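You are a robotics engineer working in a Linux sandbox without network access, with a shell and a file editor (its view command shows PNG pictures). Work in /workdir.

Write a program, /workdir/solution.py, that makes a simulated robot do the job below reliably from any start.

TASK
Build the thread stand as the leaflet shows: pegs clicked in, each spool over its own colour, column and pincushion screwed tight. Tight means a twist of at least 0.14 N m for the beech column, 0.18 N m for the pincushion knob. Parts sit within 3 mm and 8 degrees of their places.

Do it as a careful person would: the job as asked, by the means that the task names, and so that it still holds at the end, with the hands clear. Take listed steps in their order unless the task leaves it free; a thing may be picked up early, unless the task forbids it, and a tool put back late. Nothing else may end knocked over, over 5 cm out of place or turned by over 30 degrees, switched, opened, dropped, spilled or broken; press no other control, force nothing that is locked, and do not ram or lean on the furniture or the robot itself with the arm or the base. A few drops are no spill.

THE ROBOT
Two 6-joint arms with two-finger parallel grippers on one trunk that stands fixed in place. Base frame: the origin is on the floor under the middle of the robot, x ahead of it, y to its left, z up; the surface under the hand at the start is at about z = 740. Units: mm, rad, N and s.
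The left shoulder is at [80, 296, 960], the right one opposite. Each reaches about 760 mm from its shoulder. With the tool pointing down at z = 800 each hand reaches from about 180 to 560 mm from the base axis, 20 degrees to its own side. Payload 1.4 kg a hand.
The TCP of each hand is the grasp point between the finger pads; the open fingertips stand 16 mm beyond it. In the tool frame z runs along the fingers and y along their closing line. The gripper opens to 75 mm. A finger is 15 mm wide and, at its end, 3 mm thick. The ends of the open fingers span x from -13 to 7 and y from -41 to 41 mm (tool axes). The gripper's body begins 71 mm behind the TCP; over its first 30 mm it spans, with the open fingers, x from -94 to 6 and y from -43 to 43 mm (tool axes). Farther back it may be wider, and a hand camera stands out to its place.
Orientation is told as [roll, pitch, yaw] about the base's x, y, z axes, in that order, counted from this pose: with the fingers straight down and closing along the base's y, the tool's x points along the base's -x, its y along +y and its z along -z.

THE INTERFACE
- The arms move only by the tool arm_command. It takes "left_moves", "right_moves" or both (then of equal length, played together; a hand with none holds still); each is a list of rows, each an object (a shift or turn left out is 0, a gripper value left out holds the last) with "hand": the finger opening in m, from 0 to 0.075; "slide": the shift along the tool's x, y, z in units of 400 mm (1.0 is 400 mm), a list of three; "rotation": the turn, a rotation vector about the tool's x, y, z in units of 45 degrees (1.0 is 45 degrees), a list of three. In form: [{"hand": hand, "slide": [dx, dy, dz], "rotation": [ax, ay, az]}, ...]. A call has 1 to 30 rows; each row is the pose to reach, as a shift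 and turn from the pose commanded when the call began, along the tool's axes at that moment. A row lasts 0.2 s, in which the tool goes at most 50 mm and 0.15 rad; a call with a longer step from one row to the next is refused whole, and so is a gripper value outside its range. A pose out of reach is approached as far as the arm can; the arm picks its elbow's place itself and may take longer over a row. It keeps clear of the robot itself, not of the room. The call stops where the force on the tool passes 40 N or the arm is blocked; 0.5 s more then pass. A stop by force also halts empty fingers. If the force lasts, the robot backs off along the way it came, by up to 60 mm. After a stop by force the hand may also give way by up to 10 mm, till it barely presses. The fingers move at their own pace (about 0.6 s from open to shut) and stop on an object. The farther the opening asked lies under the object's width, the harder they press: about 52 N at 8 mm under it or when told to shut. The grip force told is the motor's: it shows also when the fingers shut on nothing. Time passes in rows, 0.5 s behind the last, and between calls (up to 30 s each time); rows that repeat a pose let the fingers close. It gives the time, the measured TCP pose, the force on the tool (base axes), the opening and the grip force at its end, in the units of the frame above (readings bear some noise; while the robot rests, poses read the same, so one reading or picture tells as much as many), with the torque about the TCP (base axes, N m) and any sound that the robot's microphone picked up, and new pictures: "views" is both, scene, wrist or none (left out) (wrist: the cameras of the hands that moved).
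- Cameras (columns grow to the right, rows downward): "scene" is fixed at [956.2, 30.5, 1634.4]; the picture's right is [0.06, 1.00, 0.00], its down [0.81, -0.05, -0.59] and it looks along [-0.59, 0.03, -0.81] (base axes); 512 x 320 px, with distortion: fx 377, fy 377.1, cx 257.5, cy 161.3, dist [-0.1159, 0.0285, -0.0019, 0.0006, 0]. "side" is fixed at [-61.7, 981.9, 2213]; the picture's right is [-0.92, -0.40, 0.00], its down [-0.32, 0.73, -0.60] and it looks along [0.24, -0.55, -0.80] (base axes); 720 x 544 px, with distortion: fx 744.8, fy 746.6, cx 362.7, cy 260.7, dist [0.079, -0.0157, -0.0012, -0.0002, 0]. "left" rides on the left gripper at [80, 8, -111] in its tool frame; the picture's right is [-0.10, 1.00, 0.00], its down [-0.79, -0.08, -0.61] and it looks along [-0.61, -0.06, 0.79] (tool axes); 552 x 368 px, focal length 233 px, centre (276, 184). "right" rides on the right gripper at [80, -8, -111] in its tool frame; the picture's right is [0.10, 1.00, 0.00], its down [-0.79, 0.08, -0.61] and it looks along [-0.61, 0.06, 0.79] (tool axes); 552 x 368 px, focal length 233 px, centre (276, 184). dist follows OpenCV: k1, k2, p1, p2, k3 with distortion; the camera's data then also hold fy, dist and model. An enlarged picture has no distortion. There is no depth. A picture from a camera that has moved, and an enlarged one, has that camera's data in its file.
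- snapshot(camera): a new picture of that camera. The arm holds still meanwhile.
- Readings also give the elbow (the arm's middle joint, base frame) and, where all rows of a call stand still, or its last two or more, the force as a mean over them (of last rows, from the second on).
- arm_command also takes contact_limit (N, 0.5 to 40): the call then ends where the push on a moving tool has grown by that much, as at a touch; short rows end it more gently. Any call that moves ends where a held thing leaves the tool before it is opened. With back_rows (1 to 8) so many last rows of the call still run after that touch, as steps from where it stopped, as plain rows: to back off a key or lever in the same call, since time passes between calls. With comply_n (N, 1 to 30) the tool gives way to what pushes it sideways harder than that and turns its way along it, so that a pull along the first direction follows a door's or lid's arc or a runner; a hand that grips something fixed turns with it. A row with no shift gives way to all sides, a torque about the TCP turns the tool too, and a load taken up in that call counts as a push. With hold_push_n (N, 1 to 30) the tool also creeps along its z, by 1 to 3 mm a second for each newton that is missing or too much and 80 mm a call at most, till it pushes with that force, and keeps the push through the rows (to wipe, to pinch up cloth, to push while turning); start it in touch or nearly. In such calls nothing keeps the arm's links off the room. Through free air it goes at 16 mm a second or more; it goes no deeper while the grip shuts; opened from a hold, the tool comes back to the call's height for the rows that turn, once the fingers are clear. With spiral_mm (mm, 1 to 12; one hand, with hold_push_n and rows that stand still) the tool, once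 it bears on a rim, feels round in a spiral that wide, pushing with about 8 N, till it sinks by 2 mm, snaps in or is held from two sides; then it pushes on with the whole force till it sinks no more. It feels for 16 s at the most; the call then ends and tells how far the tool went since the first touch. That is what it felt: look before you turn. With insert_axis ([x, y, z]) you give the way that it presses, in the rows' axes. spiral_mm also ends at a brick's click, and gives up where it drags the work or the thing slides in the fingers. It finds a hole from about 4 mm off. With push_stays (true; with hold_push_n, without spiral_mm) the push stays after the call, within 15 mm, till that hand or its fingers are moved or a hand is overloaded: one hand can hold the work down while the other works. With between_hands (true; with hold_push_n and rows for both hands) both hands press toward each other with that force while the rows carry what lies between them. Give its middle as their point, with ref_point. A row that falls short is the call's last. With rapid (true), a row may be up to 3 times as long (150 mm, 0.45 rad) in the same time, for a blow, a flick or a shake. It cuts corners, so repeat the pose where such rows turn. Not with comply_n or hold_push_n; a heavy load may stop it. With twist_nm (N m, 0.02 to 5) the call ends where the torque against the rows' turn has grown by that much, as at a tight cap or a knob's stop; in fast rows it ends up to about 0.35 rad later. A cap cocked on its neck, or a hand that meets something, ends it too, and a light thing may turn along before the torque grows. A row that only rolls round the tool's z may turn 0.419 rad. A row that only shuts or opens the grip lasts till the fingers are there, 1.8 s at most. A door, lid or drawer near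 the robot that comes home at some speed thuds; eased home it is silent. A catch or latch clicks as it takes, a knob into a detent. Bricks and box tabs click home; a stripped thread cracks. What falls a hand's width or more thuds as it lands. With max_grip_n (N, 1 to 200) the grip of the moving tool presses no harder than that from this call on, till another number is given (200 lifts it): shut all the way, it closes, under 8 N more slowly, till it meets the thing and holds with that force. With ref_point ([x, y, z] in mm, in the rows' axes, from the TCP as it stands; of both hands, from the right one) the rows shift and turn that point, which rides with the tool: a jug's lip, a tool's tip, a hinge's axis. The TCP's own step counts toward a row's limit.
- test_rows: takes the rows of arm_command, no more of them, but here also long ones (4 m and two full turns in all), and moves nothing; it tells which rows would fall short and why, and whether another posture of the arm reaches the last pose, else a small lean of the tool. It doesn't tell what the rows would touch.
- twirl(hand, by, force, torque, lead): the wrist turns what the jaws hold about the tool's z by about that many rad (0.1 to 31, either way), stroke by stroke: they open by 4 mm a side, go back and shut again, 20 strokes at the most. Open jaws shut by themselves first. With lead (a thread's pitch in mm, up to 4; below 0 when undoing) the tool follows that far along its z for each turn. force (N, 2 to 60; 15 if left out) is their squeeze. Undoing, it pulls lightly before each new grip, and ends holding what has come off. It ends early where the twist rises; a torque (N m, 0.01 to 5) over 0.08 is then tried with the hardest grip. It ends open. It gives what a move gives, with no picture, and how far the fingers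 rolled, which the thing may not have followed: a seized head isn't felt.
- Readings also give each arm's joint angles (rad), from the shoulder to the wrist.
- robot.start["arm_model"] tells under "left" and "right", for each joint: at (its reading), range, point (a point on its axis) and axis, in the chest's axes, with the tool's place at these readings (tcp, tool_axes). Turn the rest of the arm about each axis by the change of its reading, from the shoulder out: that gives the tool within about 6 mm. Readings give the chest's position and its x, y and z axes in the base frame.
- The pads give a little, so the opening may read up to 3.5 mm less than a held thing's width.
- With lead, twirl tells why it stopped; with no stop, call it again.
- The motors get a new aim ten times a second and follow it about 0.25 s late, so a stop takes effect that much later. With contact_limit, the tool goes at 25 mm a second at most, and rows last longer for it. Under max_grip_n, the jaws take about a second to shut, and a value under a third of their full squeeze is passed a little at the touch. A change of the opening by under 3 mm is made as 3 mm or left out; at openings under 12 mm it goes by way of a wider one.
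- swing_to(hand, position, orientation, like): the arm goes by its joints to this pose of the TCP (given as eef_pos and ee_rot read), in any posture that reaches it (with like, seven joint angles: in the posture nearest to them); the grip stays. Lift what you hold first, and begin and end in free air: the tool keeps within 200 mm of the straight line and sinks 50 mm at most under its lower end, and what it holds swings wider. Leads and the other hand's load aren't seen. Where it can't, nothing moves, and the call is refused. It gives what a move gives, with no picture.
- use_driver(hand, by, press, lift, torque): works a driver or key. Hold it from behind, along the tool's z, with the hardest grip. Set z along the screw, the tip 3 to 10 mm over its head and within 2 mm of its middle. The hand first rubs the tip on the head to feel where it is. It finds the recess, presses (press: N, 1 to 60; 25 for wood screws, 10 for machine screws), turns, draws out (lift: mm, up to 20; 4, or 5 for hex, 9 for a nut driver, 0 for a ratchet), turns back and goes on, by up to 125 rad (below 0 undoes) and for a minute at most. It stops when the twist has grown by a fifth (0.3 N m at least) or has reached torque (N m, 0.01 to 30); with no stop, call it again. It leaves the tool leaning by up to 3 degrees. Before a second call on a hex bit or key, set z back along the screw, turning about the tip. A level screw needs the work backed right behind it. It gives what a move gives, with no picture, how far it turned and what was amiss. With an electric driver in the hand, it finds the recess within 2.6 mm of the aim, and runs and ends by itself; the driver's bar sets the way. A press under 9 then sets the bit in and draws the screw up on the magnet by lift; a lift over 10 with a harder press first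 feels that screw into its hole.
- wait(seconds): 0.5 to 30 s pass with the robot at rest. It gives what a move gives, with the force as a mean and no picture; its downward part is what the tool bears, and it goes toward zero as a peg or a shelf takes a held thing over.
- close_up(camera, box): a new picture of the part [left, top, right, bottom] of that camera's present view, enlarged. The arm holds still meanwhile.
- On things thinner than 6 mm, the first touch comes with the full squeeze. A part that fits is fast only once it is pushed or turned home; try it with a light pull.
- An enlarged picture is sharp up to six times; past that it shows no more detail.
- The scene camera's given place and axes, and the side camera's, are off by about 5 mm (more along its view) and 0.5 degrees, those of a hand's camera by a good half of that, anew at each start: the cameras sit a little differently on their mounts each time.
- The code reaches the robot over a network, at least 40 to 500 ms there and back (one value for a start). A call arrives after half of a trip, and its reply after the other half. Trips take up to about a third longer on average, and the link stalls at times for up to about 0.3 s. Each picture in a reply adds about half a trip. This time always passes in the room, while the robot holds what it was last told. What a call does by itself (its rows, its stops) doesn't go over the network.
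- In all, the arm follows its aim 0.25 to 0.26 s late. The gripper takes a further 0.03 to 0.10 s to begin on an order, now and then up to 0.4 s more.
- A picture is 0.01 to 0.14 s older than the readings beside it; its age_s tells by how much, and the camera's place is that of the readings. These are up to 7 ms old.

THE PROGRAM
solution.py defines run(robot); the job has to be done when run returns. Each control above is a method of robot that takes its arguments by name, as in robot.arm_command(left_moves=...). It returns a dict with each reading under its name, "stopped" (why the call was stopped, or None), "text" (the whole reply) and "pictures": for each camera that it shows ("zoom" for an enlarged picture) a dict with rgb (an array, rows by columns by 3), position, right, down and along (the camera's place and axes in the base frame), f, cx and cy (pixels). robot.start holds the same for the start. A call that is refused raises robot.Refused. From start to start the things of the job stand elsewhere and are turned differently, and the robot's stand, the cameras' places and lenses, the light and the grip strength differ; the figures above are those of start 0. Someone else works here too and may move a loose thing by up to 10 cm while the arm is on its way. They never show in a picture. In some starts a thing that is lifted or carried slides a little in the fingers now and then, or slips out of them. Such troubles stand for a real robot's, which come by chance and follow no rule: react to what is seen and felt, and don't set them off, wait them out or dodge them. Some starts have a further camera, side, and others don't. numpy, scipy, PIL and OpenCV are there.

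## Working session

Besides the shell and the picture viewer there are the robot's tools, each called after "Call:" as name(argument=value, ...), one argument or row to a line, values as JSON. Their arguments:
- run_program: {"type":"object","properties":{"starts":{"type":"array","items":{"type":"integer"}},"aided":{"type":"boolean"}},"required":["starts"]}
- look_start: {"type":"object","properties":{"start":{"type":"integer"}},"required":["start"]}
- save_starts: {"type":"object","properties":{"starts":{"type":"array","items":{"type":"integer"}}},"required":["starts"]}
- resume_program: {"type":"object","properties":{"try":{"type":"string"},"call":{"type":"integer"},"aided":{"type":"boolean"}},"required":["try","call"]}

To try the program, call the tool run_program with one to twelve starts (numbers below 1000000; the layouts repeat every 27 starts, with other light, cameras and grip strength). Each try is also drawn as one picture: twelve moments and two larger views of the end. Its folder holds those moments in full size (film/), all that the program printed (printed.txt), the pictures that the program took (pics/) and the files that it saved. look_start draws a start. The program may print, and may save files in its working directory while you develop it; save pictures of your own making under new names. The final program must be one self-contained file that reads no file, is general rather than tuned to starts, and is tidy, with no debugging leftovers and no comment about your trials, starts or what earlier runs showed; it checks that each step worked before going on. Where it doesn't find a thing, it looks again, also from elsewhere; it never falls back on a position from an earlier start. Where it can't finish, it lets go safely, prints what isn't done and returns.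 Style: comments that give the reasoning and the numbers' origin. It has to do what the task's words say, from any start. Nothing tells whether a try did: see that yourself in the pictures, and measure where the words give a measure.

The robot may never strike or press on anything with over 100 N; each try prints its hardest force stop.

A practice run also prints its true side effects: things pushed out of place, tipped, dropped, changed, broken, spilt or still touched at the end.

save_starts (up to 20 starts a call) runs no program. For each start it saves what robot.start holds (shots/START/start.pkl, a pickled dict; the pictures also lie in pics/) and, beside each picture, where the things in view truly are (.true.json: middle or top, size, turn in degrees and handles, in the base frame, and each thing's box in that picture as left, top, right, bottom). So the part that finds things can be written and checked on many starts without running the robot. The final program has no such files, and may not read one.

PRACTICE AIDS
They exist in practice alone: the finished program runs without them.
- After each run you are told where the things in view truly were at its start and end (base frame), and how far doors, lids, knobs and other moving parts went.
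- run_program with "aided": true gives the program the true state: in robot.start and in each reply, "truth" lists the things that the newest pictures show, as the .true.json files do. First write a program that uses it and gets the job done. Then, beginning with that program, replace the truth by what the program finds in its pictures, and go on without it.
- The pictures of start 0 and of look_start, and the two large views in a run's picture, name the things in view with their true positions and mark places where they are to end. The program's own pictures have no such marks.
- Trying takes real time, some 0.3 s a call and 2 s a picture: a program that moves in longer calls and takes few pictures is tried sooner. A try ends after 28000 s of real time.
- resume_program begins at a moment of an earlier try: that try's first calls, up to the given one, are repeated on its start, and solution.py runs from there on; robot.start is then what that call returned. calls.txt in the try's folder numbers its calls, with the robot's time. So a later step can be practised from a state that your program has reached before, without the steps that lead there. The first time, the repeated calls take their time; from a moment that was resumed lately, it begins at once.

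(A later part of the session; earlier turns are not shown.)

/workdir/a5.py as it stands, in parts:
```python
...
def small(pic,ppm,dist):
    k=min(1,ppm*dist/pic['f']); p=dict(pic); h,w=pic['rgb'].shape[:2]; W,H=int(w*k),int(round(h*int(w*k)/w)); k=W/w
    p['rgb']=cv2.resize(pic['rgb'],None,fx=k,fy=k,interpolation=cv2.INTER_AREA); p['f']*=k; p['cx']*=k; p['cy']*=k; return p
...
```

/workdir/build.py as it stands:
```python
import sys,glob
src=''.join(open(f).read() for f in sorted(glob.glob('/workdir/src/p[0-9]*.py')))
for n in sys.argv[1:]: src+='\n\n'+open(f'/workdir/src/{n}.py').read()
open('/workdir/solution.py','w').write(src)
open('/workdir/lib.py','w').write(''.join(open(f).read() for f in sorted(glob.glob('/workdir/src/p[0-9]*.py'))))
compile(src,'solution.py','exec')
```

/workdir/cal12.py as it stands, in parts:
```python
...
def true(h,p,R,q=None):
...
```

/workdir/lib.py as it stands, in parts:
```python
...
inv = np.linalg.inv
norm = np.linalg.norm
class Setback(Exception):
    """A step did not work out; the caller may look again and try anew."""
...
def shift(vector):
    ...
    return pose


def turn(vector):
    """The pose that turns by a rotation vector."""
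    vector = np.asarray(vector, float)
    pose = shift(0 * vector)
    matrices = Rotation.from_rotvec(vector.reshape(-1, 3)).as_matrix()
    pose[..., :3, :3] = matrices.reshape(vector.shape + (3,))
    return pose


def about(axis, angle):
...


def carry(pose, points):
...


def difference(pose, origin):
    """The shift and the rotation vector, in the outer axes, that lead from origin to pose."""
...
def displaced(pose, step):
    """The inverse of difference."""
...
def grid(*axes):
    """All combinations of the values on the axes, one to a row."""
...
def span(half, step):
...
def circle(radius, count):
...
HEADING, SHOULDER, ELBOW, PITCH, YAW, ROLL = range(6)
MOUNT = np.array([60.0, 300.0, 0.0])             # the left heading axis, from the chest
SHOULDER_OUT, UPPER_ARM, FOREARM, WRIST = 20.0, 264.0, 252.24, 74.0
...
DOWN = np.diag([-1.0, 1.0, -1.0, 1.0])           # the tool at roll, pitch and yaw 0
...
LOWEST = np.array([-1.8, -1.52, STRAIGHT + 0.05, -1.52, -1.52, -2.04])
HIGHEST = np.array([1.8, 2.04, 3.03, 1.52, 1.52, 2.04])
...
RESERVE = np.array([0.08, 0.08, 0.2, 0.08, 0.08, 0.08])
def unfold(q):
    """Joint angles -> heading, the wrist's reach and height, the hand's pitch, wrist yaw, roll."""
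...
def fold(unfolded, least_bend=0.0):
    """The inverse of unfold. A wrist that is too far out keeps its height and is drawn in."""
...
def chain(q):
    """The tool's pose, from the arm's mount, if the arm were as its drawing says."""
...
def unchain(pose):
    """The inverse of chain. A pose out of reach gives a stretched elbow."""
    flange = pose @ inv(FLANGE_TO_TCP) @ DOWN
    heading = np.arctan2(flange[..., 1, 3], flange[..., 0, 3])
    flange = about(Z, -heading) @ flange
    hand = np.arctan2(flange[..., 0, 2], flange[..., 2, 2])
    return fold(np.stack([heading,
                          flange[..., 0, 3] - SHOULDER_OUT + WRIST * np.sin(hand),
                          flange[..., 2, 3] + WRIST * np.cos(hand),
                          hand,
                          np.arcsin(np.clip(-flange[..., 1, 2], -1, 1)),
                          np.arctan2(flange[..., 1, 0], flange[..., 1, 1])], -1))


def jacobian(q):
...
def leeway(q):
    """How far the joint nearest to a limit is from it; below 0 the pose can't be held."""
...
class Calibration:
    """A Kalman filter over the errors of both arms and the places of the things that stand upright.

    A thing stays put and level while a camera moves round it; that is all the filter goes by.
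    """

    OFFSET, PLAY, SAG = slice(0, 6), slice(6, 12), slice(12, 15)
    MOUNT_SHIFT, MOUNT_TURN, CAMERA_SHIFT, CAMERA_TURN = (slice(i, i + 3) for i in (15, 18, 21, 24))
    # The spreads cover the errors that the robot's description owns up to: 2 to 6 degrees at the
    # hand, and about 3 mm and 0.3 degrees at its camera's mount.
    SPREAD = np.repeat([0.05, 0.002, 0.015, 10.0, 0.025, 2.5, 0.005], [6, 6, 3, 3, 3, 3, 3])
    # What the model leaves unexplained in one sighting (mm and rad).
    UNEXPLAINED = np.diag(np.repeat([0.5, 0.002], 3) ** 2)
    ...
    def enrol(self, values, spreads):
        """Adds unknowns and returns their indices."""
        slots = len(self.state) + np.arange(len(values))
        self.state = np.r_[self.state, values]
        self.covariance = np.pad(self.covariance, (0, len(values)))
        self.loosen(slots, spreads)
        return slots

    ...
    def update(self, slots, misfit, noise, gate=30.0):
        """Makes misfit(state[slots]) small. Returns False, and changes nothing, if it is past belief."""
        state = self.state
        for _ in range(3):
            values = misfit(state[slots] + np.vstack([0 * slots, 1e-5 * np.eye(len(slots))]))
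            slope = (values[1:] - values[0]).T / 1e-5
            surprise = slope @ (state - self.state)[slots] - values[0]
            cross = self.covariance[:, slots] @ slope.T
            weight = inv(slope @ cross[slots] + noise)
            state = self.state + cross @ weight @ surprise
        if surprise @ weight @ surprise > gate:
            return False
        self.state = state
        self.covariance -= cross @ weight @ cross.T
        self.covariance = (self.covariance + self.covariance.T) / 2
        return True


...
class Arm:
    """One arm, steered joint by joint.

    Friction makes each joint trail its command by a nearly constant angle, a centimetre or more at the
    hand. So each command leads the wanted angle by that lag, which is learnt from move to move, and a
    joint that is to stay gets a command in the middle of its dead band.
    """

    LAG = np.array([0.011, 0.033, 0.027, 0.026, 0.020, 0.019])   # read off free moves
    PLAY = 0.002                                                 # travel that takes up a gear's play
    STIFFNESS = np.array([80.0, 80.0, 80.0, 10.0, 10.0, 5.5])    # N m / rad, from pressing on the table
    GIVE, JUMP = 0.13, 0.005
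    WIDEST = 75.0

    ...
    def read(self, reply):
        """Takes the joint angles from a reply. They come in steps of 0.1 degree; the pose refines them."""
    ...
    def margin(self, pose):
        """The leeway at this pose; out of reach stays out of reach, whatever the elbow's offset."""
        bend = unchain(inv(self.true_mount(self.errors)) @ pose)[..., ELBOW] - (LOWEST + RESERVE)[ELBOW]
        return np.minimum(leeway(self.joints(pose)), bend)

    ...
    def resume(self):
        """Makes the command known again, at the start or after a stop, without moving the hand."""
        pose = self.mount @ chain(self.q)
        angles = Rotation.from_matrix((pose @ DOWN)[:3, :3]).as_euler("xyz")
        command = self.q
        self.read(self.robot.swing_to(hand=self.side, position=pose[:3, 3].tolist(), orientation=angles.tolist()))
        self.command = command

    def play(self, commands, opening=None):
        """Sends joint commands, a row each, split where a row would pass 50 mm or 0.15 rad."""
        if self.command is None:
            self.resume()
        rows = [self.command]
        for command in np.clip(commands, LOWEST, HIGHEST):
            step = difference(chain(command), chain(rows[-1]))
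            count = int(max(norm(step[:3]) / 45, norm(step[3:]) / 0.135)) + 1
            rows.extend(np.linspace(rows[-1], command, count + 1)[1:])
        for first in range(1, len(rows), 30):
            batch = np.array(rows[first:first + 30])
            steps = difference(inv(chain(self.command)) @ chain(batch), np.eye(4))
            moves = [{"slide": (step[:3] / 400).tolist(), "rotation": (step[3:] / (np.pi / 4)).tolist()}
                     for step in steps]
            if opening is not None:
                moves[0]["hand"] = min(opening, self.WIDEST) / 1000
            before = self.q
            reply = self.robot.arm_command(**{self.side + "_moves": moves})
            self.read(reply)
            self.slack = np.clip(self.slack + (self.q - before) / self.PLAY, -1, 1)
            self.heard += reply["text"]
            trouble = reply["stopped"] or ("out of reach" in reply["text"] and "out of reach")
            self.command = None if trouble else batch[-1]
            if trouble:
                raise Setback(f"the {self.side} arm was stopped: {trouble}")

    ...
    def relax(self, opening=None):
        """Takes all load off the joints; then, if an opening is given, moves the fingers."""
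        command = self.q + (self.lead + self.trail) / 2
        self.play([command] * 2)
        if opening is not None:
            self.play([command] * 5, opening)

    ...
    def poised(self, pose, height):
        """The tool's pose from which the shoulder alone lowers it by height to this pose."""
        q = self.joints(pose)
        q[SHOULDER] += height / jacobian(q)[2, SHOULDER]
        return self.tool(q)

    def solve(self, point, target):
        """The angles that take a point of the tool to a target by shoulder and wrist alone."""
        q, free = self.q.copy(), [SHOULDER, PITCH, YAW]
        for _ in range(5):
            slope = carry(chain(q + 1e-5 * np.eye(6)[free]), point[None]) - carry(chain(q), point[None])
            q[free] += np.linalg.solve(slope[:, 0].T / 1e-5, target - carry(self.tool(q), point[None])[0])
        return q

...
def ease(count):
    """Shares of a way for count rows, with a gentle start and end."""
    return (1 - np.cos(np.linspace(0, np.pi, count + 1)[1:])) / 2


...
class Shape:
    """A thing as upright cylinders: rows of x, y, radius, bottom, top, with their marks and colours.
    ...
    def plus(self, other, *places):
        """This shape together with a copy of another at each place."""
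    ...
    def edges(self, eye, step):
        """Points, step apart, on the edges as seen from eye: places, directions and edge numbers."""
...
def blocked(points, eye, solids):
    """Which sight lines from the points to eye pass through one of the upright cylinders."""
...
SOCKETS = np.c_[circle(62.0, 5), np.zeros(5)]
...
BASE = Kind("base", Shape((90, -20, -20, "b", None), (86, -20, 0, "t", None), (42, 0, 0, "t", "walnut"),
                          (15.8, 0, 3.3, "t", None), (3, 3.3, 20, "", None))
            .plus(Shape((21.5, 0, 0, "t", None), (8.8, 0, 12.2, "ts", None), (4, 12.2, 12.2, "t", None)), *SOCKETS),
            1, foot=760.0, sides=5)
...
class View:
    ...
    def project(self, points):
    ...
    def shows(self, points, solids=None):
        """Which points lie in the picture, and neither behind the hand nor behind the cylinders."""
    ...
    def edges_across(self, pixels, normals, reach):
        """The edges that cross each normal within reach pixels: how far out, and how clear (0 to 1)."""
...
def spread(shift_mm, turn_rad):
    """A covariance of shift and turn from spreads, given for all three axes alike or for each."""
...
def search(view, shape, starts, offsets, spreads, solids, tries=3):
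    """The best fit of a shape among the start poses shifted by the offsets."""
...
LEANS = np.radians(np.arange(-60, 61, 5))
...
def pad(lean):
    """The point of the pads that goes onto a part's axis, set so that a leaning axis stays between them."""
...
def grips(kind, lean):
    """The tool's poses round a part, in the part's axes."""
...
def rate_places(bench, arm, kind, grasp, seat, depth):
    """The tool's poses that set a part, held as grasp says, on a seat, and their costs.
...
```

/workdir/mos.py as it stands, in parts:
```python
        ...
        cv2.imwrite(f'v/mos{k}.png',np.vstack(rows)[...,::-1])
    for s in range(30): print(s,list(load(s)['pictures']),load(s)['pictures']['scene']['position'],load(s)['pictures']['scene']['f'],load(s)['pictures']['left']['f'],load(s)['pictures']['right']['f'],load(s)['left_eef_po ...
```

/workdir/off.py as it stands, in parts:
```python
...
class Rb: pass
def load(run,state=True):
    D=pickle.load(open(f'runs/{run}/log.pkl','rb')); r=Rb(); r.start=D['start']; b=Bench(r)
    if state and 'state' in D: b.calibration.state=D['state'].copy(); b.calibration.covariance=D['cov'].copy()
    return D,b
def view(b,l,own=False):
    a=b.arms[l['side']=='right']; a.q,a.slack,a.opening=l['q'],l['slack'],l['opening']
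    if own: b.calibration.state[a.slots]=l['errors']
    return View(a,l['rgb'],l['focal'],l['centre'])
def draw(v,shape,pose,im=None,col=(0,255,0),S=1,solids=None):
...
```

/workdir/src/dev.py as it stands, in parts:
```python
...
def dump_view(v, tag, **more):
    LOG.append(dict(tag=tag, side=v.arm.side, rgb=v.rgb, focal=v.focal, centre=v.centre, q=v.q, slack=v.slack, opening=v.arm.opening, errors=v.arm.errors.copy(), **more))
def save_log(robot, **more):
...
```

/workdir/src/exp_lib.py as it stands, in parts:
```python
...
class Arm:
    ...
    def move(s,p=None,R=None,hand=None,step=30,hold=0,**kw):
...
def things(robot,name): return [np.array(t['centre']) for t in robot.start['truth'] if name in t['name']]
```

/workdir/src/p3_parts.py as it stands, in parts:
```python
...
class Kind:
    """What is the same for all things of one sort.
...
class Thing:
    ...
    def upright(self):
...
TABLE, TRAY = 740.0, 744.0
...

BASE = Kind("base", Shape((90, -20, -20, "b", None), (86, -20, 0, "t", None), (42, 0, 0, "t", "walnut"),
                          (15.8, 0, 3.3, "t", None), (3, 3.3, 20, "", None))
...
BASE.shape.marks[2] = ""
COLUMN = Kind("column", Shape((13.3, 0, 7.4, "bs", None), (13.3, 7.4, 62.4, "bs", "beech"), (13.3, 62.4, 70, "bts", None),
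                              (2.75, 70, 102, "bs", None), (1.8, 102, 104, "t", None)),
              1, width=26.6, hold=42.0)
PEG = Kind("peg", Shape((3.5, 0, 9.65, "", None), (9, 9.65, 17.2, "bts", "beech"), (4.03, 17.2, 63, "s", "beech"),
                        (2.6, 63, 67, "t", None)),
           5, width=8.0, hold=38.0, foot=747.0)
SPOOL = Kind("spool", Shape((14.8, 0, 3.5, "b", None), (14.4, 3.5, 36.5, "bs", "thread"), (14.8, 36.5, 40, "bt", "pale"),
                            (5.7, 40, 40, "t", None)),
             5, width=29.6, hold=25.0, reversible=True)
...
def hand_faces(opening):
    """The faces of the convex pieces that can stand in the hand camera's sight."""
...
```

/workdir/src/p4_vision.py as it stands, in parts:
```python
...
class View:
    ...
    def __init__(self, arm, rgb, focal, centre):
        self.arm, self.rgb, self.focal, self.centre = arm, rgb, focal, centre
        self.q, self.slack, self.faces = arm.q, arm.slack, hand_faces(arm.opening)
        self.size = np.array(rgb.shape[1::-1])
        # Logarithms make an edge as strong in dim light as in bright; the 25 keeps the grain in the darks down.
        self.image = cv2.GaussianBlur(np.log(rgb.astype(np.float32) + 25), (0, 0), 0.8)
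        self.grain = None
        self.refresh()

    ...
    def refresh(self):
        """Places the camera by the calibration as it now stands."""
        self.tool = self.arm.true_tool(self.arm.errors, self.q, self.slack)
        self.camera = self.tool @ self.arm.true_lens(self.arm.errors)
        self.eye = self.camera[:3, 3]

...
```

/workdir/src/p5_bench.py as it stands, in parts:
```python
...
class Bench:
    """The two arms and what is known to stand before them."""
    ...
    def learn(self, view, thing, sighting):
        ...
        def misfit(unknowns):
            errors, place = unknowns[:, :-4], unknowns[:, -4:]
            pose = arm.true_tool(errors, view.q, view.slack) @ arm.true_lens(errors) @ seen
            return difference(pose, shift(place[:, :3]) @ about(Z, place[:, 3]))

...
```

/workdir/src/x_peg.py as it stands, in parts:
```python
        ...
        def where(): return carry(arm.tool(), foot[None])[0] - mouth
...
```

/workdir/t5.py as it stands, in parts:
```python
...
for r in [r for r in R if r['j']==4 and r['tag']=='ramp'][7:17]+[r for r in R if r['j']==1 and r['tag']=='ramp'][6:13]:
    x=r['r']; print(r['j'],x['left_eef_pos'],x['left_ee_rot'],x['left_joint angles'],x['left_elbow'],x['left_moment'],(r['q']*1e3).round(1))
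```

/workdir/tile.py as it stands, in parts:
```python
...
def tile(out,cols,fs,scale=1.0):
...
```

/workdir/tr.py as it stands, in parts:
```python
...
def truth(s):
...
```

```bash
cd /workdir
ls runs/015_start20/pics | tail -4; grep truth runs/015_start20/notes.txt | tail -1; python3 - <<'E'
import json,glob
from tr import truth
for t in truth(20):
    if t['name'] in('spool peg','beech column','thread stand base','bobbin shelf'): print(t); 
d=json.load(open('shots/20/pics/000_scene.true.json')); print({k:(v if k!='things' else '') for k,v in d.items()})
for f in sorted(glob.glob('runs/015_start20/pics/*.json'))[-2:]: print(f,open(f).read()[:1500])
E
```

```text
254_zoom.json
254_zoom.png
259_zoom.json
259_zoom.png
   truth [('d base', [456.0, 23.0, 760.0], 65.0, 0), ('ol peg', [385.0, 396.0, 780.0], -85.0, 0), ('ol peg', [393.0, 311.0, 780.0], -85.0, 0), ('ol peg', [427.0, 78.0, 798.0], -161.0, 1), ('ol peg', [469.0, 363.0, 780.0], -85.0, 0), ('ol peg', [477.0, 274.0, 780.0], -85.0, 0)]
{'name': 'thread stand base', 'centre': [457.0, 24.0, 760.0], 'size': [180.0, 180.0, 40.0], 'yaw': 64.0, 'tilt': 0, 'foot_top_z': [740.0, 780.0], 'box': [216, 158, 278, 204]}
{'name': 'bobbin shelf', 'centre': [582.0, 279.0, 757.0], 'size': [94.0, 94.0, 26.0], 'yaw': -65.0, 'tilt': 0, 'foot_top_z': [744.0, 770.0], 'box': [307, 219, 344, 251]}
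{'name': 'beech column', 'centre': [585.0, 409.0, 796.0], 'size': [27.0, 27.0, 104.0], 'yaw': -85.0, 'tilt': 0, 'foot_top_z': [744.0, 848.0], 'box': [371, 222, 389, 253]}
{'name': 'spool peg', 'centre': [385.0, 396.0, 780.0], 'size': [18.0, 18.0, 67.0], 'yaw': -85.0, 'tilt': 0, 'foot_top_z': [747.0, 814.0], 'box': [374, 174, 384, 192]}
{'name': 'spool peg', 'centre': [393.0, 311.0, 780.0], 'size': [18.0, 18.0, 67.0], 'yaw': -85.0, 'tilt': 0, 'foot_top_z': [747.0, 814.0], 'box': [345, 170, 353, 186]}
{'name': 'spool peg', 'centre': [401.0, 227.0, 780.0], 'size': [18.0, 18.0, 67.0], 'yaw': -85.0, 'tilt': 0, 'foot_top_z': [747.0, 814.0], 'box': [316, 166, 323, 182]}
{'name': 'spool peg', 'centre': [469.0, 363.0, 780.0], 'size': [18.0, 18.0, 67.0], 'yaw': -85.0, 'tilt': 0, 'foot_top_z': [747.0, 814.0], 'box': [361, 192, 369, 210]}
{'name': 'spool peg', 'centre': [477.0, 274.0, 780.0], 'size': [18.0, 18.0, 67.0], 'yaw': -85.0, 'tilt': 0, 'foot_top_z': [747.0, 814.0], 'box': [327, 187, 335, 205]}
{'time_s': 0.0, 'things': ''}
runs/015_start20/pics/254_zoom.json {"position": [436.1, 146.9, 927.0], "right": [0.9988, -0.0336, -0.0354], "down": [-0.0094, -0.8443, 0.5358], "along": [-0.048, -0.5348, -0.8437], "f": 400.8, "cx": 202.9, "cy": 182.3, "age_s": 0.11}
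runs/015_start20/pics/259_zoom.json {"position": [437.3, 149.0, 989.9], "right": [0.9995, -0.0285, -0.0144], "down": [-0.016, -0.8377, 0.546], "along": [-0.0277, -0.5454, -0.8377], "f": 487.3, "cx": 221.6, "cy": 257.2, "age_s": 0.105}
```

```bash
cd /workdir && cat > ba.py <<'E'
"""shape refinement: per-edge dr,dz from many fitted views (poses marginalised)"""
from off import *
def labelled(shape,eye,step):
    P=[];Dn=[];L=[];Rd=[]
    for i in range(len(shape.solids)):
        for m in shape.marks[i]:
            one=Shape(); one.solids=shape.solids[i:i+1]; one.marks=[m]
            try: p,d,_=one.edges(eye,step)
            except ValueError: continue
            r=p-np.r_[shape.solids[i,:2],0]; r[:,2]=0
            P.append(p);Dn.append(d);Rd.append(r/norm(r,axis=1)[:,None]); s=shape.solids[i]
            L+=[(m,round(s[2],2),round(s[4] if m in 'td' else s[3],2))]*len(p)
    return np.vstack(P),np.vstack(Dn),np.vstack(Rd),L
def refine(items,shape,prior=None,posesd=(20,0.1),fixed=(),near=1.0,reach=4,show=True):
    keys=sorted(set(labelled(shape,np.array([200.,0,200]),1)[3]),key=lambda k:(k[2],k[1])); n=2*len(keys)
    H=np.zeros((n,n));g=np.zeros(n); sup={k:[] for k in keys}
    for v,pose,solids in items:
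        eye=carry(inv(pose),v.eye[None])[0]
        p,d,r,L=labelled(shape,eye,4*norm(eye)/v.focal); ok=~blocked(p,eye,shape.solids)&v.shows(carry(pose,p),solids)
        if ok.sum()<12: continue
        idx=np.array([keys.index(l) for l in L])[ok]; p,d,r=p[ok],d[ok],r[ok]
        W=carry(pose,p); px=v.project(W); al=v.project(carry(pose,p+.05*d))-px; nm=al[:,::-1]*(1,-1)/norm(al,axis=1)[:,None]
        off,cl=v.edges_across(px,nm,reach); w=cl*np.exp(-.5*(off/(near*max(1,v.focal/norm(eye)/3)))**2); bi=w.argmax(1); rows=np.arange(len(p)); w=w[rows,bi]; e=off[rows,bi]
        loc=(W-v.eye)@v.camera[:3,:3]; pull=np.c_[nm,-(nm*loc[:,:2]).sum(1)/loc[:,2]]*v.focal/loc[:,2:]; pull=pull@v.camera[:3,:3].T
        Jp=np.c_[pull,np.cross(W-pose[:3,3],pull)]; pl=pull@pose[:3,:3]
        Js=np.zeros((len(p),n)); Js[rows,2*idx]=(pl*r).sum(1); Js[rows,2*idx+1]=pl[:,2]
        w=w/4; A=(Jp.T*w)@Jp+inv(spread(*posesd)); B=(Js.T*w)@Jp; K=B@inv(A)
        H+=(Js.T*w)@Js-K@B.T; g+=(Js.T*w)@e-K@((Jp.T*w)@e)
        for i,k in enumerate(keys): sup[k]+=list(4*w[idx==i])
    P=np.full(n,1/1.0**2)
    for k,c in fixed: P[2*keys.index(k)+c]=1e8
    C=inv(H+np.diag(P)); x=C@g; sd=np.sqrt(np.diag(C))
    if show:
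        for i,k in enumerate(keys): print(f'{k[0]} r {k[1]:6.2f} z {k[2]:6.2f} -> r {k[1]+x[2*i]:6.2f}±{sd[2*i]:.2f}'+('' if k[0]=='s' else f' z {k[2]+x[2*i+1]:6.2f}±{sd[2*i+1]:.2f}'),f' n {len(sup[k])} sup {np.mean(sup[k]) if sup[k] else 0:.2f}')
    return keys,x
E
cat > t6.py <<'E'
from ba import *
shape=Shape((90,-22,-22,"b",None),(90,-22,-3,"t",None),(86,-20,0,"t",None),(15.8,0,3.3,"bt",None),(3,3.3,18,"s",None),(2,18,18,'t',None)).plus(Shape((21.5,0,0,"t",None),(8.8,0,12.2,"bts",None),(4,12.2,12.2,"t",None),(5,12.2,12.2,"t",None)),*SOCKETS)
items=[];ims=[]
for run in ['012_start20','012_start3','012_start10','012_start17','015_start12','015_start20','015_start3','013_start12']:
    D,b=load(run)
    for l in D['log']:
        if l['tag']!='base': continue
        v=view(b,l,True); s=search(v,BASE.shape,[l['pose']],grid(span(7,3.5),span(7,3.5),[0]),spread(20,.1),None)
        if s.support>.5 and v.focal/norm(v.eye-s.pose[:3,3])>1.4: items.append((v,s.pose,None))
print(len(items))
refine(items,shape,fixed=[(('t',21.5,0.),1)],near=1.5)
best=sorted(items,key=lambda i:-i[0].focal/norm(i[0].eye-i[1][:3,3]))
for v,p,_ in (best[0],best[8],best[20],best[30]): ims.append(draw(v,shape,p,S=2))
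tile('v/ba.png',2,ims,0.75)
E
python3 t6.py
```

```text
68
b r  90.00 z -22.00 -> r  89.70±0.04 z -22.67±0.11  n 3329 sup 0.48
t r  90.00 z  -3.00 -> r  89.75±0.02 z  -3.99±0.04  n 15038 sup 0.37
s r   8.80 z   0.00 -> r   8.71±0.02  n 2083 sup 0.83
b r   8.80 z   0.00 -> r   8.74±0.03 z  -0.12±0.06  n 4227 sup 0.86
b r  15.80 z   0.00 -> r  15.68±0.05 z  -0.29±0.11  n 1471 sup 0.83
t r  21.50 z   0.00 -> r  21.53±0.01 z   0.00±0.00  n 18990 sup 0.93
t r  86.00 z   0.00 -> r  85.98±0.01 z  -0.36±0.03  n 14824 sup 0.87
s r   3.00 z   3.30 -> r   3.01±0.05  n 528 sup 0.71
t r  15.80 z   3.30 -> r  15.81±0.02 z   3.09±0.05  n 2821 sup 0.89
t r   4.00 z  12.20 -> r   4.02±0.02 z  11.91±0.04  n 3513 sup 0.86
t r   5.00 z  12.20 -> r   4.51±0.02 z  12.36±0.05  n 4391 sup 0.54
t r   8.80 z  12.20 -> r   8.89±0.01 z  12.32±0.03  n 7881 sup 0.86
t r   2.00 z  18.00 -> r   1.87±0.05 z  17.76±0.10  n 630 sup 0.68
```

View /workdir/v/ba.png

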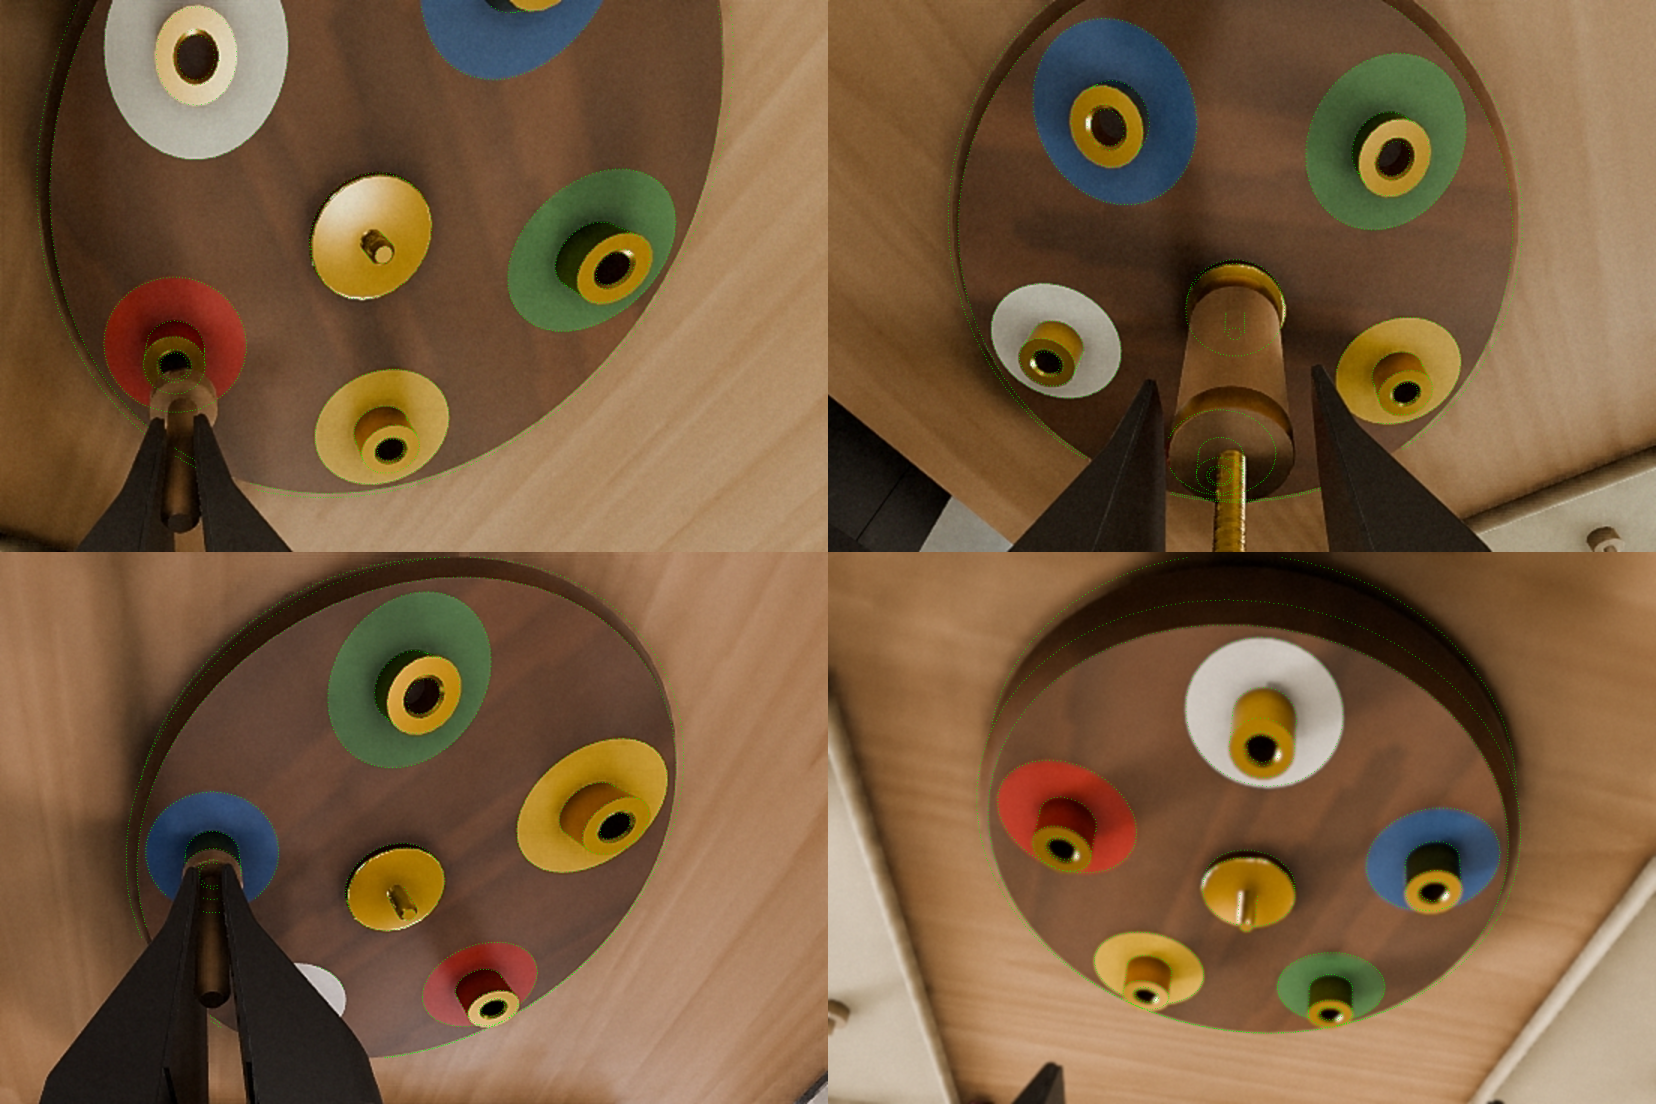

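```bash
cd /workdir && cat > src/p2_arm.py <<'E'


# ---------------------------------------------------------------------------------------- calibration

class Calibration:
    """A Kalman filter over the errors of both arms and the places of the things that stand upright.

    A thing stays put and level while a camera moves round it; that is all the filter goes by.
    """

    OFFSET, SAG = slice(0, 6), slice(6, 9)
    MOUNT_SHIFT, MOUNT_TURN, CAMERA_SHIFT, CAMERA_TURN = (slice(i, i + 3) for i in (9, 12, 15, 18))
    # The spreads cover the errors that the robot's description owns up to: 2 to 6 degrees at the
    # hand, and about 3 mm and 0.3 degrees at its camera's mount.
    SPREAD = np.repeat([0.05, 0.015, 10.0, 0.025, 2.0, 0.005], [6, 3, 3, 3, 3, 3])
    # What the model leaves unexplained in one sighting (mm and rad).
    UNEXPLAINED = np.diag(np.repeat([0.5, 0.002], 3) ** 2)

    def __init__(self):
        self.state = np.zeros(0)
        self.covariance = np.zeros((0, 0))

    def enrol(self, values, spreads):
        """Adds unknowns and returns their indices."""
        slots = len(self.state) + np.arange(len(values))
        self.state = np.r_[self.state, values]
        self.covariance = np.pad(self.covariance, (0, len(values)))
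        self.loosen(slots, spreads)
        return slots

    def loosen(self, slots, spreads):
        self.covariance[slots, slots] += np.square(spreads)

    def update(self, slots, misfit, noise, gate=30.0):
        """Makes misfit(state[slots]) small. Returns False, and changes nothing, if it is past belief."""
        state = self.state
        for _ in range(3):
            values = misfit(state[slots] + np.vstack([0 * slots, 1e-5 * np.eye(len(slots))]))
            slope = (values[1:] - values[0]).T / 1e-5
            surprise = slope @ (state - self.state)[slots] - values[0]
            cross = self.covariance[:, slots] @ slope.T
            weight = inv(slope @ cross[slots] + noise)
            state = self.state + cross @ weight @ surprise
        if surprise @ weight @ surprise > gate:
            return False
        self.state = state
        self.covariance -= cross @ weight @ cross.T
        self.covariance = (self.covariance + self.covariance.T) / 2
        return True


# ---------------------------------------------------------------------------------------- the arms

class Arm:
    """One arm, steered joint by joint.

    Friction makes each joint trail its command by a nearly constant angle, a centimetre or more at the
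    hand. So a command leads the wanted angle by that lag, which is learnt from move to move.
    """

    LAG = np.array([0.013, 0.033, 0.027, 0.026, 0.022, 0.020])   # read off free moves
    STIFFNESS = np.array([70.0, 76.0, 76.0, 9.0, 9.0, 4.8])      # N m / rad, from pressing on the table
    # The readings are the motors'. Against the hand camera's picture, a motor runs ahead of its link by
    # a share of its own lag, and by its gear's play.
    WIND_UP = np.array([0.13, 0.055, 0.055, 0.10, 0.11, 0.11])
    PLAY = np.array([0.0022, 0.0, 0.0, 0.0007, 0.0013, 0.0013])
    KICK_YIELD = 0.45                                            # a joint moves by this share of a kick's excess
    WIDEST = 75.0

    def __init__(self, robot, side, calibration):
        self.robot, self.side, self.calibration = robot, side, calibration
        self.sign = 1.0 if side == "left" else -1.0
        self.mount = shift(np.round(robot.start["chest position"]) + MOUNT * [1, self.sign, 1])
        self.slots = calibration.enrol(0 * Calibration.SPREAD, Calibration.SPREAD)
        self.lags = np.array([self.LAG, self.LAG])               # going up and going down
        self.kicks = 0.006 + self.lags                           # the least kicks that move the joints
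        self.command = None                                      # in joint angles; None while it isn't known
        self.read(robot.start)
        self.held, self.grasp = None, None                       # the thing in the fingers; its pose in the tool's axes
        self.heard = ""
        picture = robot.start["pictures"][side]
        camera = shift(picture["position"])
        axes = np.transpose([picture[name] for name in ("right", "down", "along")])
        camera[:3, :3] = Rotation.from_matrix(axes).as_matrix()
        self.lens = inv(self.mount @ chain(self.reading)) @ camera
        self.focal, self.centre = picture["f"], np.array([picture["cx"], picture["cy"]])
        self.size = np.array(np.shape(picture["rgb"])[1::-1])

    def read(self, reply):
        """Takes the joint angles from a reply. They come in steps of 0.1 degree; the position refines them."""
        raw = reply[self.side + "_joint angles"]
        q = np.array([-self.sign * raw[0], raw[1], raw[3], raw[4],
                      self.sign * (raw[5] - np.pi / 2), self.sign * raw[6]])
        told = shift(reply[self.side + "_eef_pos"])
        told[:3, :3] = Rotation.from_euler("xyz", reply[self.side + "_ee_rot"]).as_matrix()
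        weights = 1 / np.repeat([0.1, 0.0006], 3)
        slope = jacobian(q) * weights[:, None]
        error = difference(told @ DOWN, self.mount @ chain(q)) * weights
        self.reading = q + np.linalg.solve(slope.T @ slope + np.eye(6) / 0.0006 ** 2, slope.T @ error)
        load = 0 if self.command is None else self.command - self.reading
        self.q = self.reading - self.WIND_UP * load - self.PLAY * np.tanh(load / 0.003)
        self.opening = reply[self.side + "_width"]
        self.force = np.array(reply[self.side + "_force"])
        self.moment = np.array(reply[self.side + "_moment"])

    # ---- where the hand truly is

    @staticmethod
    def true_angles(errors, q):
        """The links' angles with the motors' offsets and the sag under the arm's weight."""
        unfolded = unfold(q)
        hand = -130 * np.sin(unfolded[..., 3])          # the hand's weight acts about 130 mm below the wrist
        whole = unfolded[..., 1] + hand
        levers = np.stack([whole, whole - UPPER_ARM * np.sin(q[..., SHOULDER]), hand], -1) / 400
        angles = q + errors[..., Calibration.OFFSET]
        angles[..., SHOULDER:YAW] += errors[..., Calibration.SAG] * levers
        return angles

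    def true_mount(self, errors):
        return self.mount @ shift(errors[..., Calibration.MOUNT_SHIFT]) @ turn(errors[..., Calibration.MOUNT_TURN])

    def true_lens(self, errors):
        return shift(errors[..., Calibration.CAMERA_SHIFT]) @ self.lens @ turn(errors[..., Calibration.CAMERA_TURN])

    def true_tool(self, errors, q):
        return self.true_mount(errors) @ chain(self.true_angles(errors, q))

    @property
    def errors(self):
        return self.calibration.state[self.slots]

    def tool(self, q=None):
        return self.true_tool(self.errors, self.q if q is None else q)

    def locate(self, point, q=None):
        """Where a point of the tool is in the room."""
        return carry(self.tool(q), point[None])[..., 0, :]

    def joints(self, pose):
        """The angles at which the tool truly has this pose."""
        q = wanted = unchain(inv(self.true_mount(self.errors)) @ pose)
        for _ in range(3):
            q = q + wanted - self.true_angles(self.errors, q)
        return q

    def margin(self, pose):
        """The leeway at this pose; out of reach stays out of reach, whatever the elbow's offset."""
        bend = unchain(inv(self.true_mount(self.errors)) @ pose)[..., ELBOW] - (LOWEST + RESERVE)[ELBOW]
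        return np.minimum(leeway(self.joints(pose)), bend)

    # ---- commands

    def resume(self):
        """Makes the command known again, at the start or after a stop, without moving the hand."""
        pose = self.mount @ chain(self.reading)
        angles = Rotation.from_matrix((pose @ DOWN)[:3, :3]).as_euler("xyz")
        reply = self.robot.swing_to(hand=self.side, position=pose[:3, 3].tolist(), orientation=angles.tolist())
        self.command = self.reading
        self.read(reply)

    def play(self, commands, opening=None, **limits):
        """Sends joint commands, a row each, split where a row would pass 50 mm or 0.15 rad."""
        if self.command is None:
            self.resume()
        rows = [self.command]
        for command in np.clip(commands, LOWEST, HIGHEST):
            step = difference(chain(command), chain(rows[-1]))
            count = int(max(norm(step[:3]) / 47, norm(step[3:]) / 0.142)) + 1
            rows.extend(np.linspace(rows[-1], command, count + 1)[1:])
        for first in range(1, len(rows), 30):
            batch = np.array(rows[first:first + 30])
            steps = difference(inv(chain(self.command)) @ chain(batch), np.eye(4))
            moves = [{"slide": (step[:3] / 400).tolist(), "rotation": (step[3:] / (np.pi / 4)).tolist()}
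                     for step in steps]
            if opening is not None:
                moves[0]["hand"] = min(opening, self.WIDEST) / 1000
            reply = self.robot.arm_command(**{self.side + "_moves": moves}, **limits)
            trouble = reply["stopped"] or ("out of reach" in reply["text"] and "out of reach")
            self.command = None if trouble else batch[-1]
            self.read(reply)
            self.heard += reply["text"]
            if trouble:
                raise Setback(f"the {self.side} arm was stopped: {trouble}")

    def lead(self, path):
        """The commands that make the joints follow a path, and the way each joint's last run went."""
        steps = np.diff(np.vstack([self.q, path]), axis=0)
        sense = np.sign(steps) * (abs(steps).sum(0) > 0.004)      # smaller steps can't be made this way
        for row in range(1, len(sense)):
            sense[row] = np.where(abs(steps[row]) > 1e-5, sense[row], sense[row - 1])
        lags = np.where(sense > 0, self.lags[0], self.lags[1]) * sense
        last_run = (np.cumprod(sense[::-1] == sense[-1], axis=0) * steps[::-1]).sum(0)
        return np.vstack([self.q + 0.7 * lags[0], path + lags]), last_run

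    def glide(self, path, opening=None, free=True):
        """Follows joint angles, a row each, and ends without load. A move through free air tells the lags."""
        commands, last_run = self.lead(path)
        self.play([*commands, commands[-1], commands[-1], path[-1]], opening)
        if free:
            short = np.clip((path[-1] - self.q) * np.sign(last_run), -0.01, 0.01)
            self.lags += 0.5 * short * np.array([last_run > 0.015, last_run < -0.015])
            self.lags = np.clip(self.lags, 0.3 * self.LAG, 2 * self.LAG)

    def relax(self, opening=None):
        """Takes all load off the joints; then, if an opening is given, moves the fingers."""
        if self.command is None or (abs(self.command - self.q) > 0.5 * self.LAG).any():
            self.play([self.q] * 2)
        if opening is not None:
            self.play([self.q] * 4, opening)

    def line(self, pose, speed=12.0, **options):
        """Takes the tool straight to a pose, by speed mm a row at most."""
        start = self.tool()
        step = difference(pose, start)
        count = int(1.5 * max(norm(step[:3]), 320 * norm(step[3:])) / speed) + 2
        poses = displaced(start, np.outer(ease(count), step))
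        self.glide(fold(unfold(self.joints(poses)), least_bend=0.12), **options)

    # The last millimetres. A joint that is led slowly sticks and then jumps by 2 to 6 mm at the hand, but a
    # short kick moves it by less. Heading and elbow rest meanwhile: the wrist does the aiming, which tilts
    # the hand by a degree at most, and the shoulder alone swings the hand down on a known arc.

    def poised(self, pose, height):
        """The tool's pose from which the shoulder alone lowers it by height to this pose."""
        q = self.joints(pose)
        q[SHOULDER] += height / jacobian(q)[2, SHOULDER]
        return self.tool(q)

    def solve(self, point, target):
        """The angles that take a point of the tool to a target by shoulder and wrist alone."""
        q, free = self.q.copy(), [SHOULDER, PITCH, YAW]
        for _ in range(4):
            slope = (self.locate(point, q + 1e-5 * np.eye(6)[free]) - self.locate(point, q)).T / 1e-5
            q[free] += np.linalg.solve(slope, target - self.locate(point, q))
        return q

    def kick(self, step):
        """Moves joints by a few milliradians, with a command that lasts for one row only."""
        start, sense = self.q, np.sign(step)
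        ways = np.array([sense > 0, sense < 0])
        kick = (self.kicks * ways).sum(0) + np.minimum(abs(step), 0.02) / self.KICK_YIELD
        self.play([start + sense * kick, start + step, start + step])
        short = np.clip(abs(step) - sense * (self.q - start), -0.004, 0.004)
        self.kicks = np.clip(self.kicks + ways * 0.4 * short / self.KICK_YIELD, 0.5 * self.LAG, 2.2 * self.LAG)

    def aim(self, point, target, within, height=0.0, leeway=1.0):
        """Brings a point of the tool onto the shoulder's arc through a target, height (give or take leeway) above it."""
        for _ in range(8):
            step = self.solve(point, target) - self.q
            rise = -jacobian(self.q)[2, SHOULDER]
            step[SHOULDER] -= height / rise
            # The fingertips are 260 mm from the wrist.
            step *= abs(step) * (0, rise / leeway, 0, 260 / within, 260 / within, 0) > 1
            if not step.any():
                break
            self.kick(step)

    def bearing(self, force, point, q):
        """The commands' share that makes a point of the tool press down with a force."""
        slope = (self.locate(point, q + 1e-5 * np.eye(6)) - self.locate(point, q))[:, 2] / 1e-5
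        return -force * slope / 1000 / self.STIFFNESS

    def lower(self, height):
        """Swings the hand down by the shoulder alone. What stops it short bears 0.4 N for each millimetre."""
        step = -height / jacobian(self.q)[2, SHOULDER]
        self.play(self.q + np.outer(self.lags[0, SHOULDER] + step * np.minimum(np.arange(7) / 4, 1), np.eye(6)[SHOULDER]))

    def press(self, force, point, wiggle=0.0):
        """Presses a point of the tool down on what it touches, while the wrist urges it round with wiggle N."""
        command = self.q + self.bearing(force, point, self.q) + self.lags[0] * np.eye(6)[SHOULDER]
        rows = list(np.linspace(self.command, command, 4)[1:])
        if wiggle:
            size = self.LAG + 0.26 * wiggle / self.STIFFNESS
            rows.extend(command + size * (circle(1.0, 6) @ np.eye(6)[[PITCH, YAW]])[[*range(6), *range(5, -1, -1)]])
        self.play([*rows, command, command])


def ease(count):
    """Shares of a way for count rows, with a gentle start and end."""
    return (1 - np.cos(np.linspace(0, np.pi, count + 1)[1:])) / 2
E
python3 - <<'E'
s=open('src/p3_parts.py').read()
i=s.index('BASE = Kind('); j=s.index('COLUMN = Kind(')
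s=s[:i]+'''BASE = Kind("base", Shape((89.8, -22.4, -4.2, "b", None), (86, -4.2, -0.4, "t", None),
                          (15.8, -0.4, 3.1, "bt", None), (3, 3.1, 17.7, "s", None))
            .plus(Shape((21.5, 0, 0, "t", None), (8.8, 0, 12.3, "bts", None), (4.05, 12.1, 12.1, "t", None)), *SOCKETS),
            1, foot=762.4, sides=5)
'''+s[j:]
s=s.replace("5, width=8.0, hold=38.0, foot=747.0)","5, width=8.0, hold=26.0, foot=746.8)")
open('src/p3_parts.py','w').write(s)
s=open('src/p4_vision.py').read()
s=s.replace("self.q, self.slack, self.faces = arm.q, arm.slack, hand_faces(arm.opening)","self.q, self.faces = arm.q, hand_faces(arm.opening)").replace("self.arm.true_tool(self.arm.errors, self.q, self.slack)","self.arm.tool(self.q)")
open('src/p4_vision.py','w').write(s)
s=open('src/p5_bench.py').read()
s=s.replace("arm.true_tool(errors, view.q, view.slack)","arm.true_tool(errors, view.q)")
open('src/p5_bench.py','w').write(s)
s=open('src/dev.py').read()
s=s.replace("slack=v.slack, ","")
open('src/dev.py','w').write(s)
s=open('off.py').read()
s=s.replace("a.q,a.slack,a.opening=l['q'],l['slack'],l['opening']","a.q,a.opening=l['q'],l['opening']").replace("if own: b.calibration.state[a.slots]=l['errors']","if own: b.calibration.state[a.slots]=l['errors'] if len(l['errors'])==21 else np.delete(l['errors'],range(6,12))")
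s=s.replace("    if state and 'state' in D:","    if state and 'state' in D and 'slack' in D['log'][0]:\n        drop=[*range(6,12),*range(33,39)]; D['state']=np.delete(D['state'],drop); D['cov']=np.delete(np.delete(D['cov'],drop,0),drop,1)\n    if state and 'state' in D:")
open('off.py','w').write(s)
E
python3 build.py dev; cat > t7.py <<'E'
from off import *
from tr import truth
import mos
for s in range(27):
    r=Rb(); r.start=mos.load(s); b=Bench(r); b.floor=TRAY; T=truth(s)
    B=[t for t in T if 'base' in t['name']][0]; base=Thing(BASE,shift(np.r_[B['centre'][:2],762.4])@about(Z,np.radians(B['yaw']-90))); b.things=[base,Thing(COLUMN,base.pose@shift(3.1*Z))]
    out=[]
    def best(arm,kind,seat,depth):
        res=[(rate_places(b,arm,kind,inv(grips(kind,l)[0]),seat,depth)[1].min()+2*l*l,l) for l in LEANS[::1] if -0.3<l<0.9]
        c,l=min(res); return f'{np.degrees(l):3.0f}' if np.isfinite(c) else '  X'
    seats=sorted([base.pose@shift(p+2.6*Z) for p in SOCKETS],key=lambda S:-norm(S[:2,3]-(60,300)))
    for S in seats:
        out.append(f'{norm(S[:2,3]-(60,300)):.0f}:'+best(b.arms[0],PEG,S,10)); b.things.append(Thing(PEG,S))
    out.append('|')
    seats=sorted([base.pose@shift(p+19.8*Z) for p in SOCKETS],key=lambda S:-norm(S[:2,3]-(60,-300)))
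    for S in seats:
        out.append(f'{norm(S[:2,3]-(60,-300)):.0f}:'+best(b.arms[1],SPOOL,S,50)); b.things.append(Thing(SPOOL,S))
    print(s,B['centre'][:2],' '.join(out))
E
time python3 t7.py
```

```text
0 [443.0, 81.0] 495: 10 490: 10 431:  0 422:  0 379:  5 | 595: 30 587: 40 532: 20 517: 20 479: 10
1 [505.0, 45.0] 575: 25 537: 20 533: 20 466:  5 463:  0 | 625:  X 587: 35 583: 35 516: 20 513: 15
2 [526.0, 9.0] 609: 50 587: 30 554: 25 514: 15 491: 10 | 620: 35 591: 35 571: 30 518: 20 504: 15
3 [498.0, 3.0] 590: 50 562: 25 540: 20 489: 10 474:  5 | 594: 30 562: 30 547: 25 490: 15 479: 10
4 [327.0, 115.0] 385:  0 363:  0 333:  0 291:  0 267:  0 | 545: 25 545: 25 478: 10 478: 10 431:  5
5 [422.0, 17.0] 515: 15 506: 10 453:  0 436:  0 398:  5 | 533: 20 532: 20 467: 10 465: 10 419:  5
6 [393.0, -9.0] 514: 15 493: 10 459:  5 421:  0 396:  5 | 504: 15 471: 10 459: 10 398:  5 390:  5
7 [364.0, 42.0] 453:  0 448:  0 389:  0 380:  0 337:  5 | 515: 15 501: 15 456: 10 430:  5 397:  5
8 [518.0, -75.0] 653:  X 624: 40 603: 35 551: 20 537: 20 | 572: 30 537: 25 529: 20 465: 10 459: 10
9 [311.0, 113.0] 375:  0 344:  0 331:  0 271:  0 261:  0 | 543: 25 521: 20 489: 15 448: 10 425:  5
10 [427.0, -64.0] 577: 25 553: 25 524: 15 480:  5 460:  5 | 498: 15 468: 10 450: 10 395:  0 382:  5
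11 [429.0, 119.0] 467:  5 458:  0 405:  0 388:  0 350:  5 | 615: 50 603: 40 554: 25 531: 20 498: 15
12 [321.0, -3.0] 462:  5 428:  0 419:  0 355:  0 348:  0 | 450: 10 444:  5 387:  0 375:  0 334:  5
13 [395.0, 20.0] 492: 10 483:  5 430:  0 413:  0 375:  5 | 523: 20 501: 15 469: 10 428:  5 405:  5
14 [441.0, 116.0] 480:  5 468:  5 420:  0 397:  0 362:  5 | 620: 50 609: 45 558: 25 538: 25 503: 15
15 [466.0, 104.0] 512: 15 481:  5 466:  5 408:  0 398:  0 | 634: 40 601: 35 589: 35 528: 20 520: 20
16 [410.0, 123.0] 449:  0 438:  0 388:  0 367:  0 331:  5 | 603: 50 597: 45 538: 20 528: 20 487: 10
17 [349.0, -93.0] 544: 20 534: 20 482:  5 463:  5 427:  5 | 412:  5 402:  0 351:  0 332: -5 294:  5
18 [443.0, 106.0] 487:  5 472:  5 429:  0 400:  0 369:  5 | 615: 35 601: 40 555: 25 530: 20 498: 15
19 [427.0, -26.0] 552: 20 524: 15 502: 10 451:  0 435:  0 | 517: 20 497: 15 462: 10 424:  5 400:  5
20 [457.0, 24.0] 545: 20 514: 15 497: 10 442:  0 429:  0 | 574: 30 541: 25 528: 20 469: 10 459: 10
21 [510.0, -3.0] 604: 30 568: 25 562: 25 496: 10 492: 10 | 601: 35 569: 30 554: 25 496: 15 486: 15
22 [494.0, -36.0] 610: 50 581: 30 561: 25 508: 10 494: 10 | 570: 30 537: 25 523: 20 465: 10 455: 10
23 [419.0, 5.0] 526: 15 495: 10 479:  5 423:  0 411:  0 | 533: 20 494: 15 493: 15 423:  5 422:  5
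24 [463.0, 18.0] 554: 25 518: 15 510: 15 446:  0 441:  0 | 575: 30 538: 25 533: 20 467: 10 463: 10
25 [507.0, 52.0] 573: 25 538: 20 529: 15 466:  5 459:  0 | 630:  X 600: 40 581: 30 528: 20 514: 15
26 [353.0, 58.0] 436:  0 427:  0 374:  0 358:  0 319:  5 | 519: 20 507: 15 459: 10 436:  5 402:  5
real	0m56.278s
user	0m54.474s
sys	0m0.255s
```

```bash
cd /workdir
cat > t3.py <<'E'
from off import *
import mos
D,b=load('012_start20'); ims=[l['rgb'][...,::-1] for l in D['log'] if l['tag']=='tip'][:1]
D,b=load('015_start3'); ims+=[l['rgb'][...,::-1] for l in D['log'] if l['tag'] in('pick2',)]
D,b=load('013_start12'); ims+=[l['rgb'][...,::-1] for l in D['log'] if l['tag'] in('pick',)]
ims+=[mos.load(7)['pictures']['left']['rgb'][...,::-1]]
ims=[(255*(i/255.)**.6).astype(np.uint8) for i in ims]
tile('v/f.png',2,ims,1.3)
E
python3 t3.py
```

```text
(no output)
```

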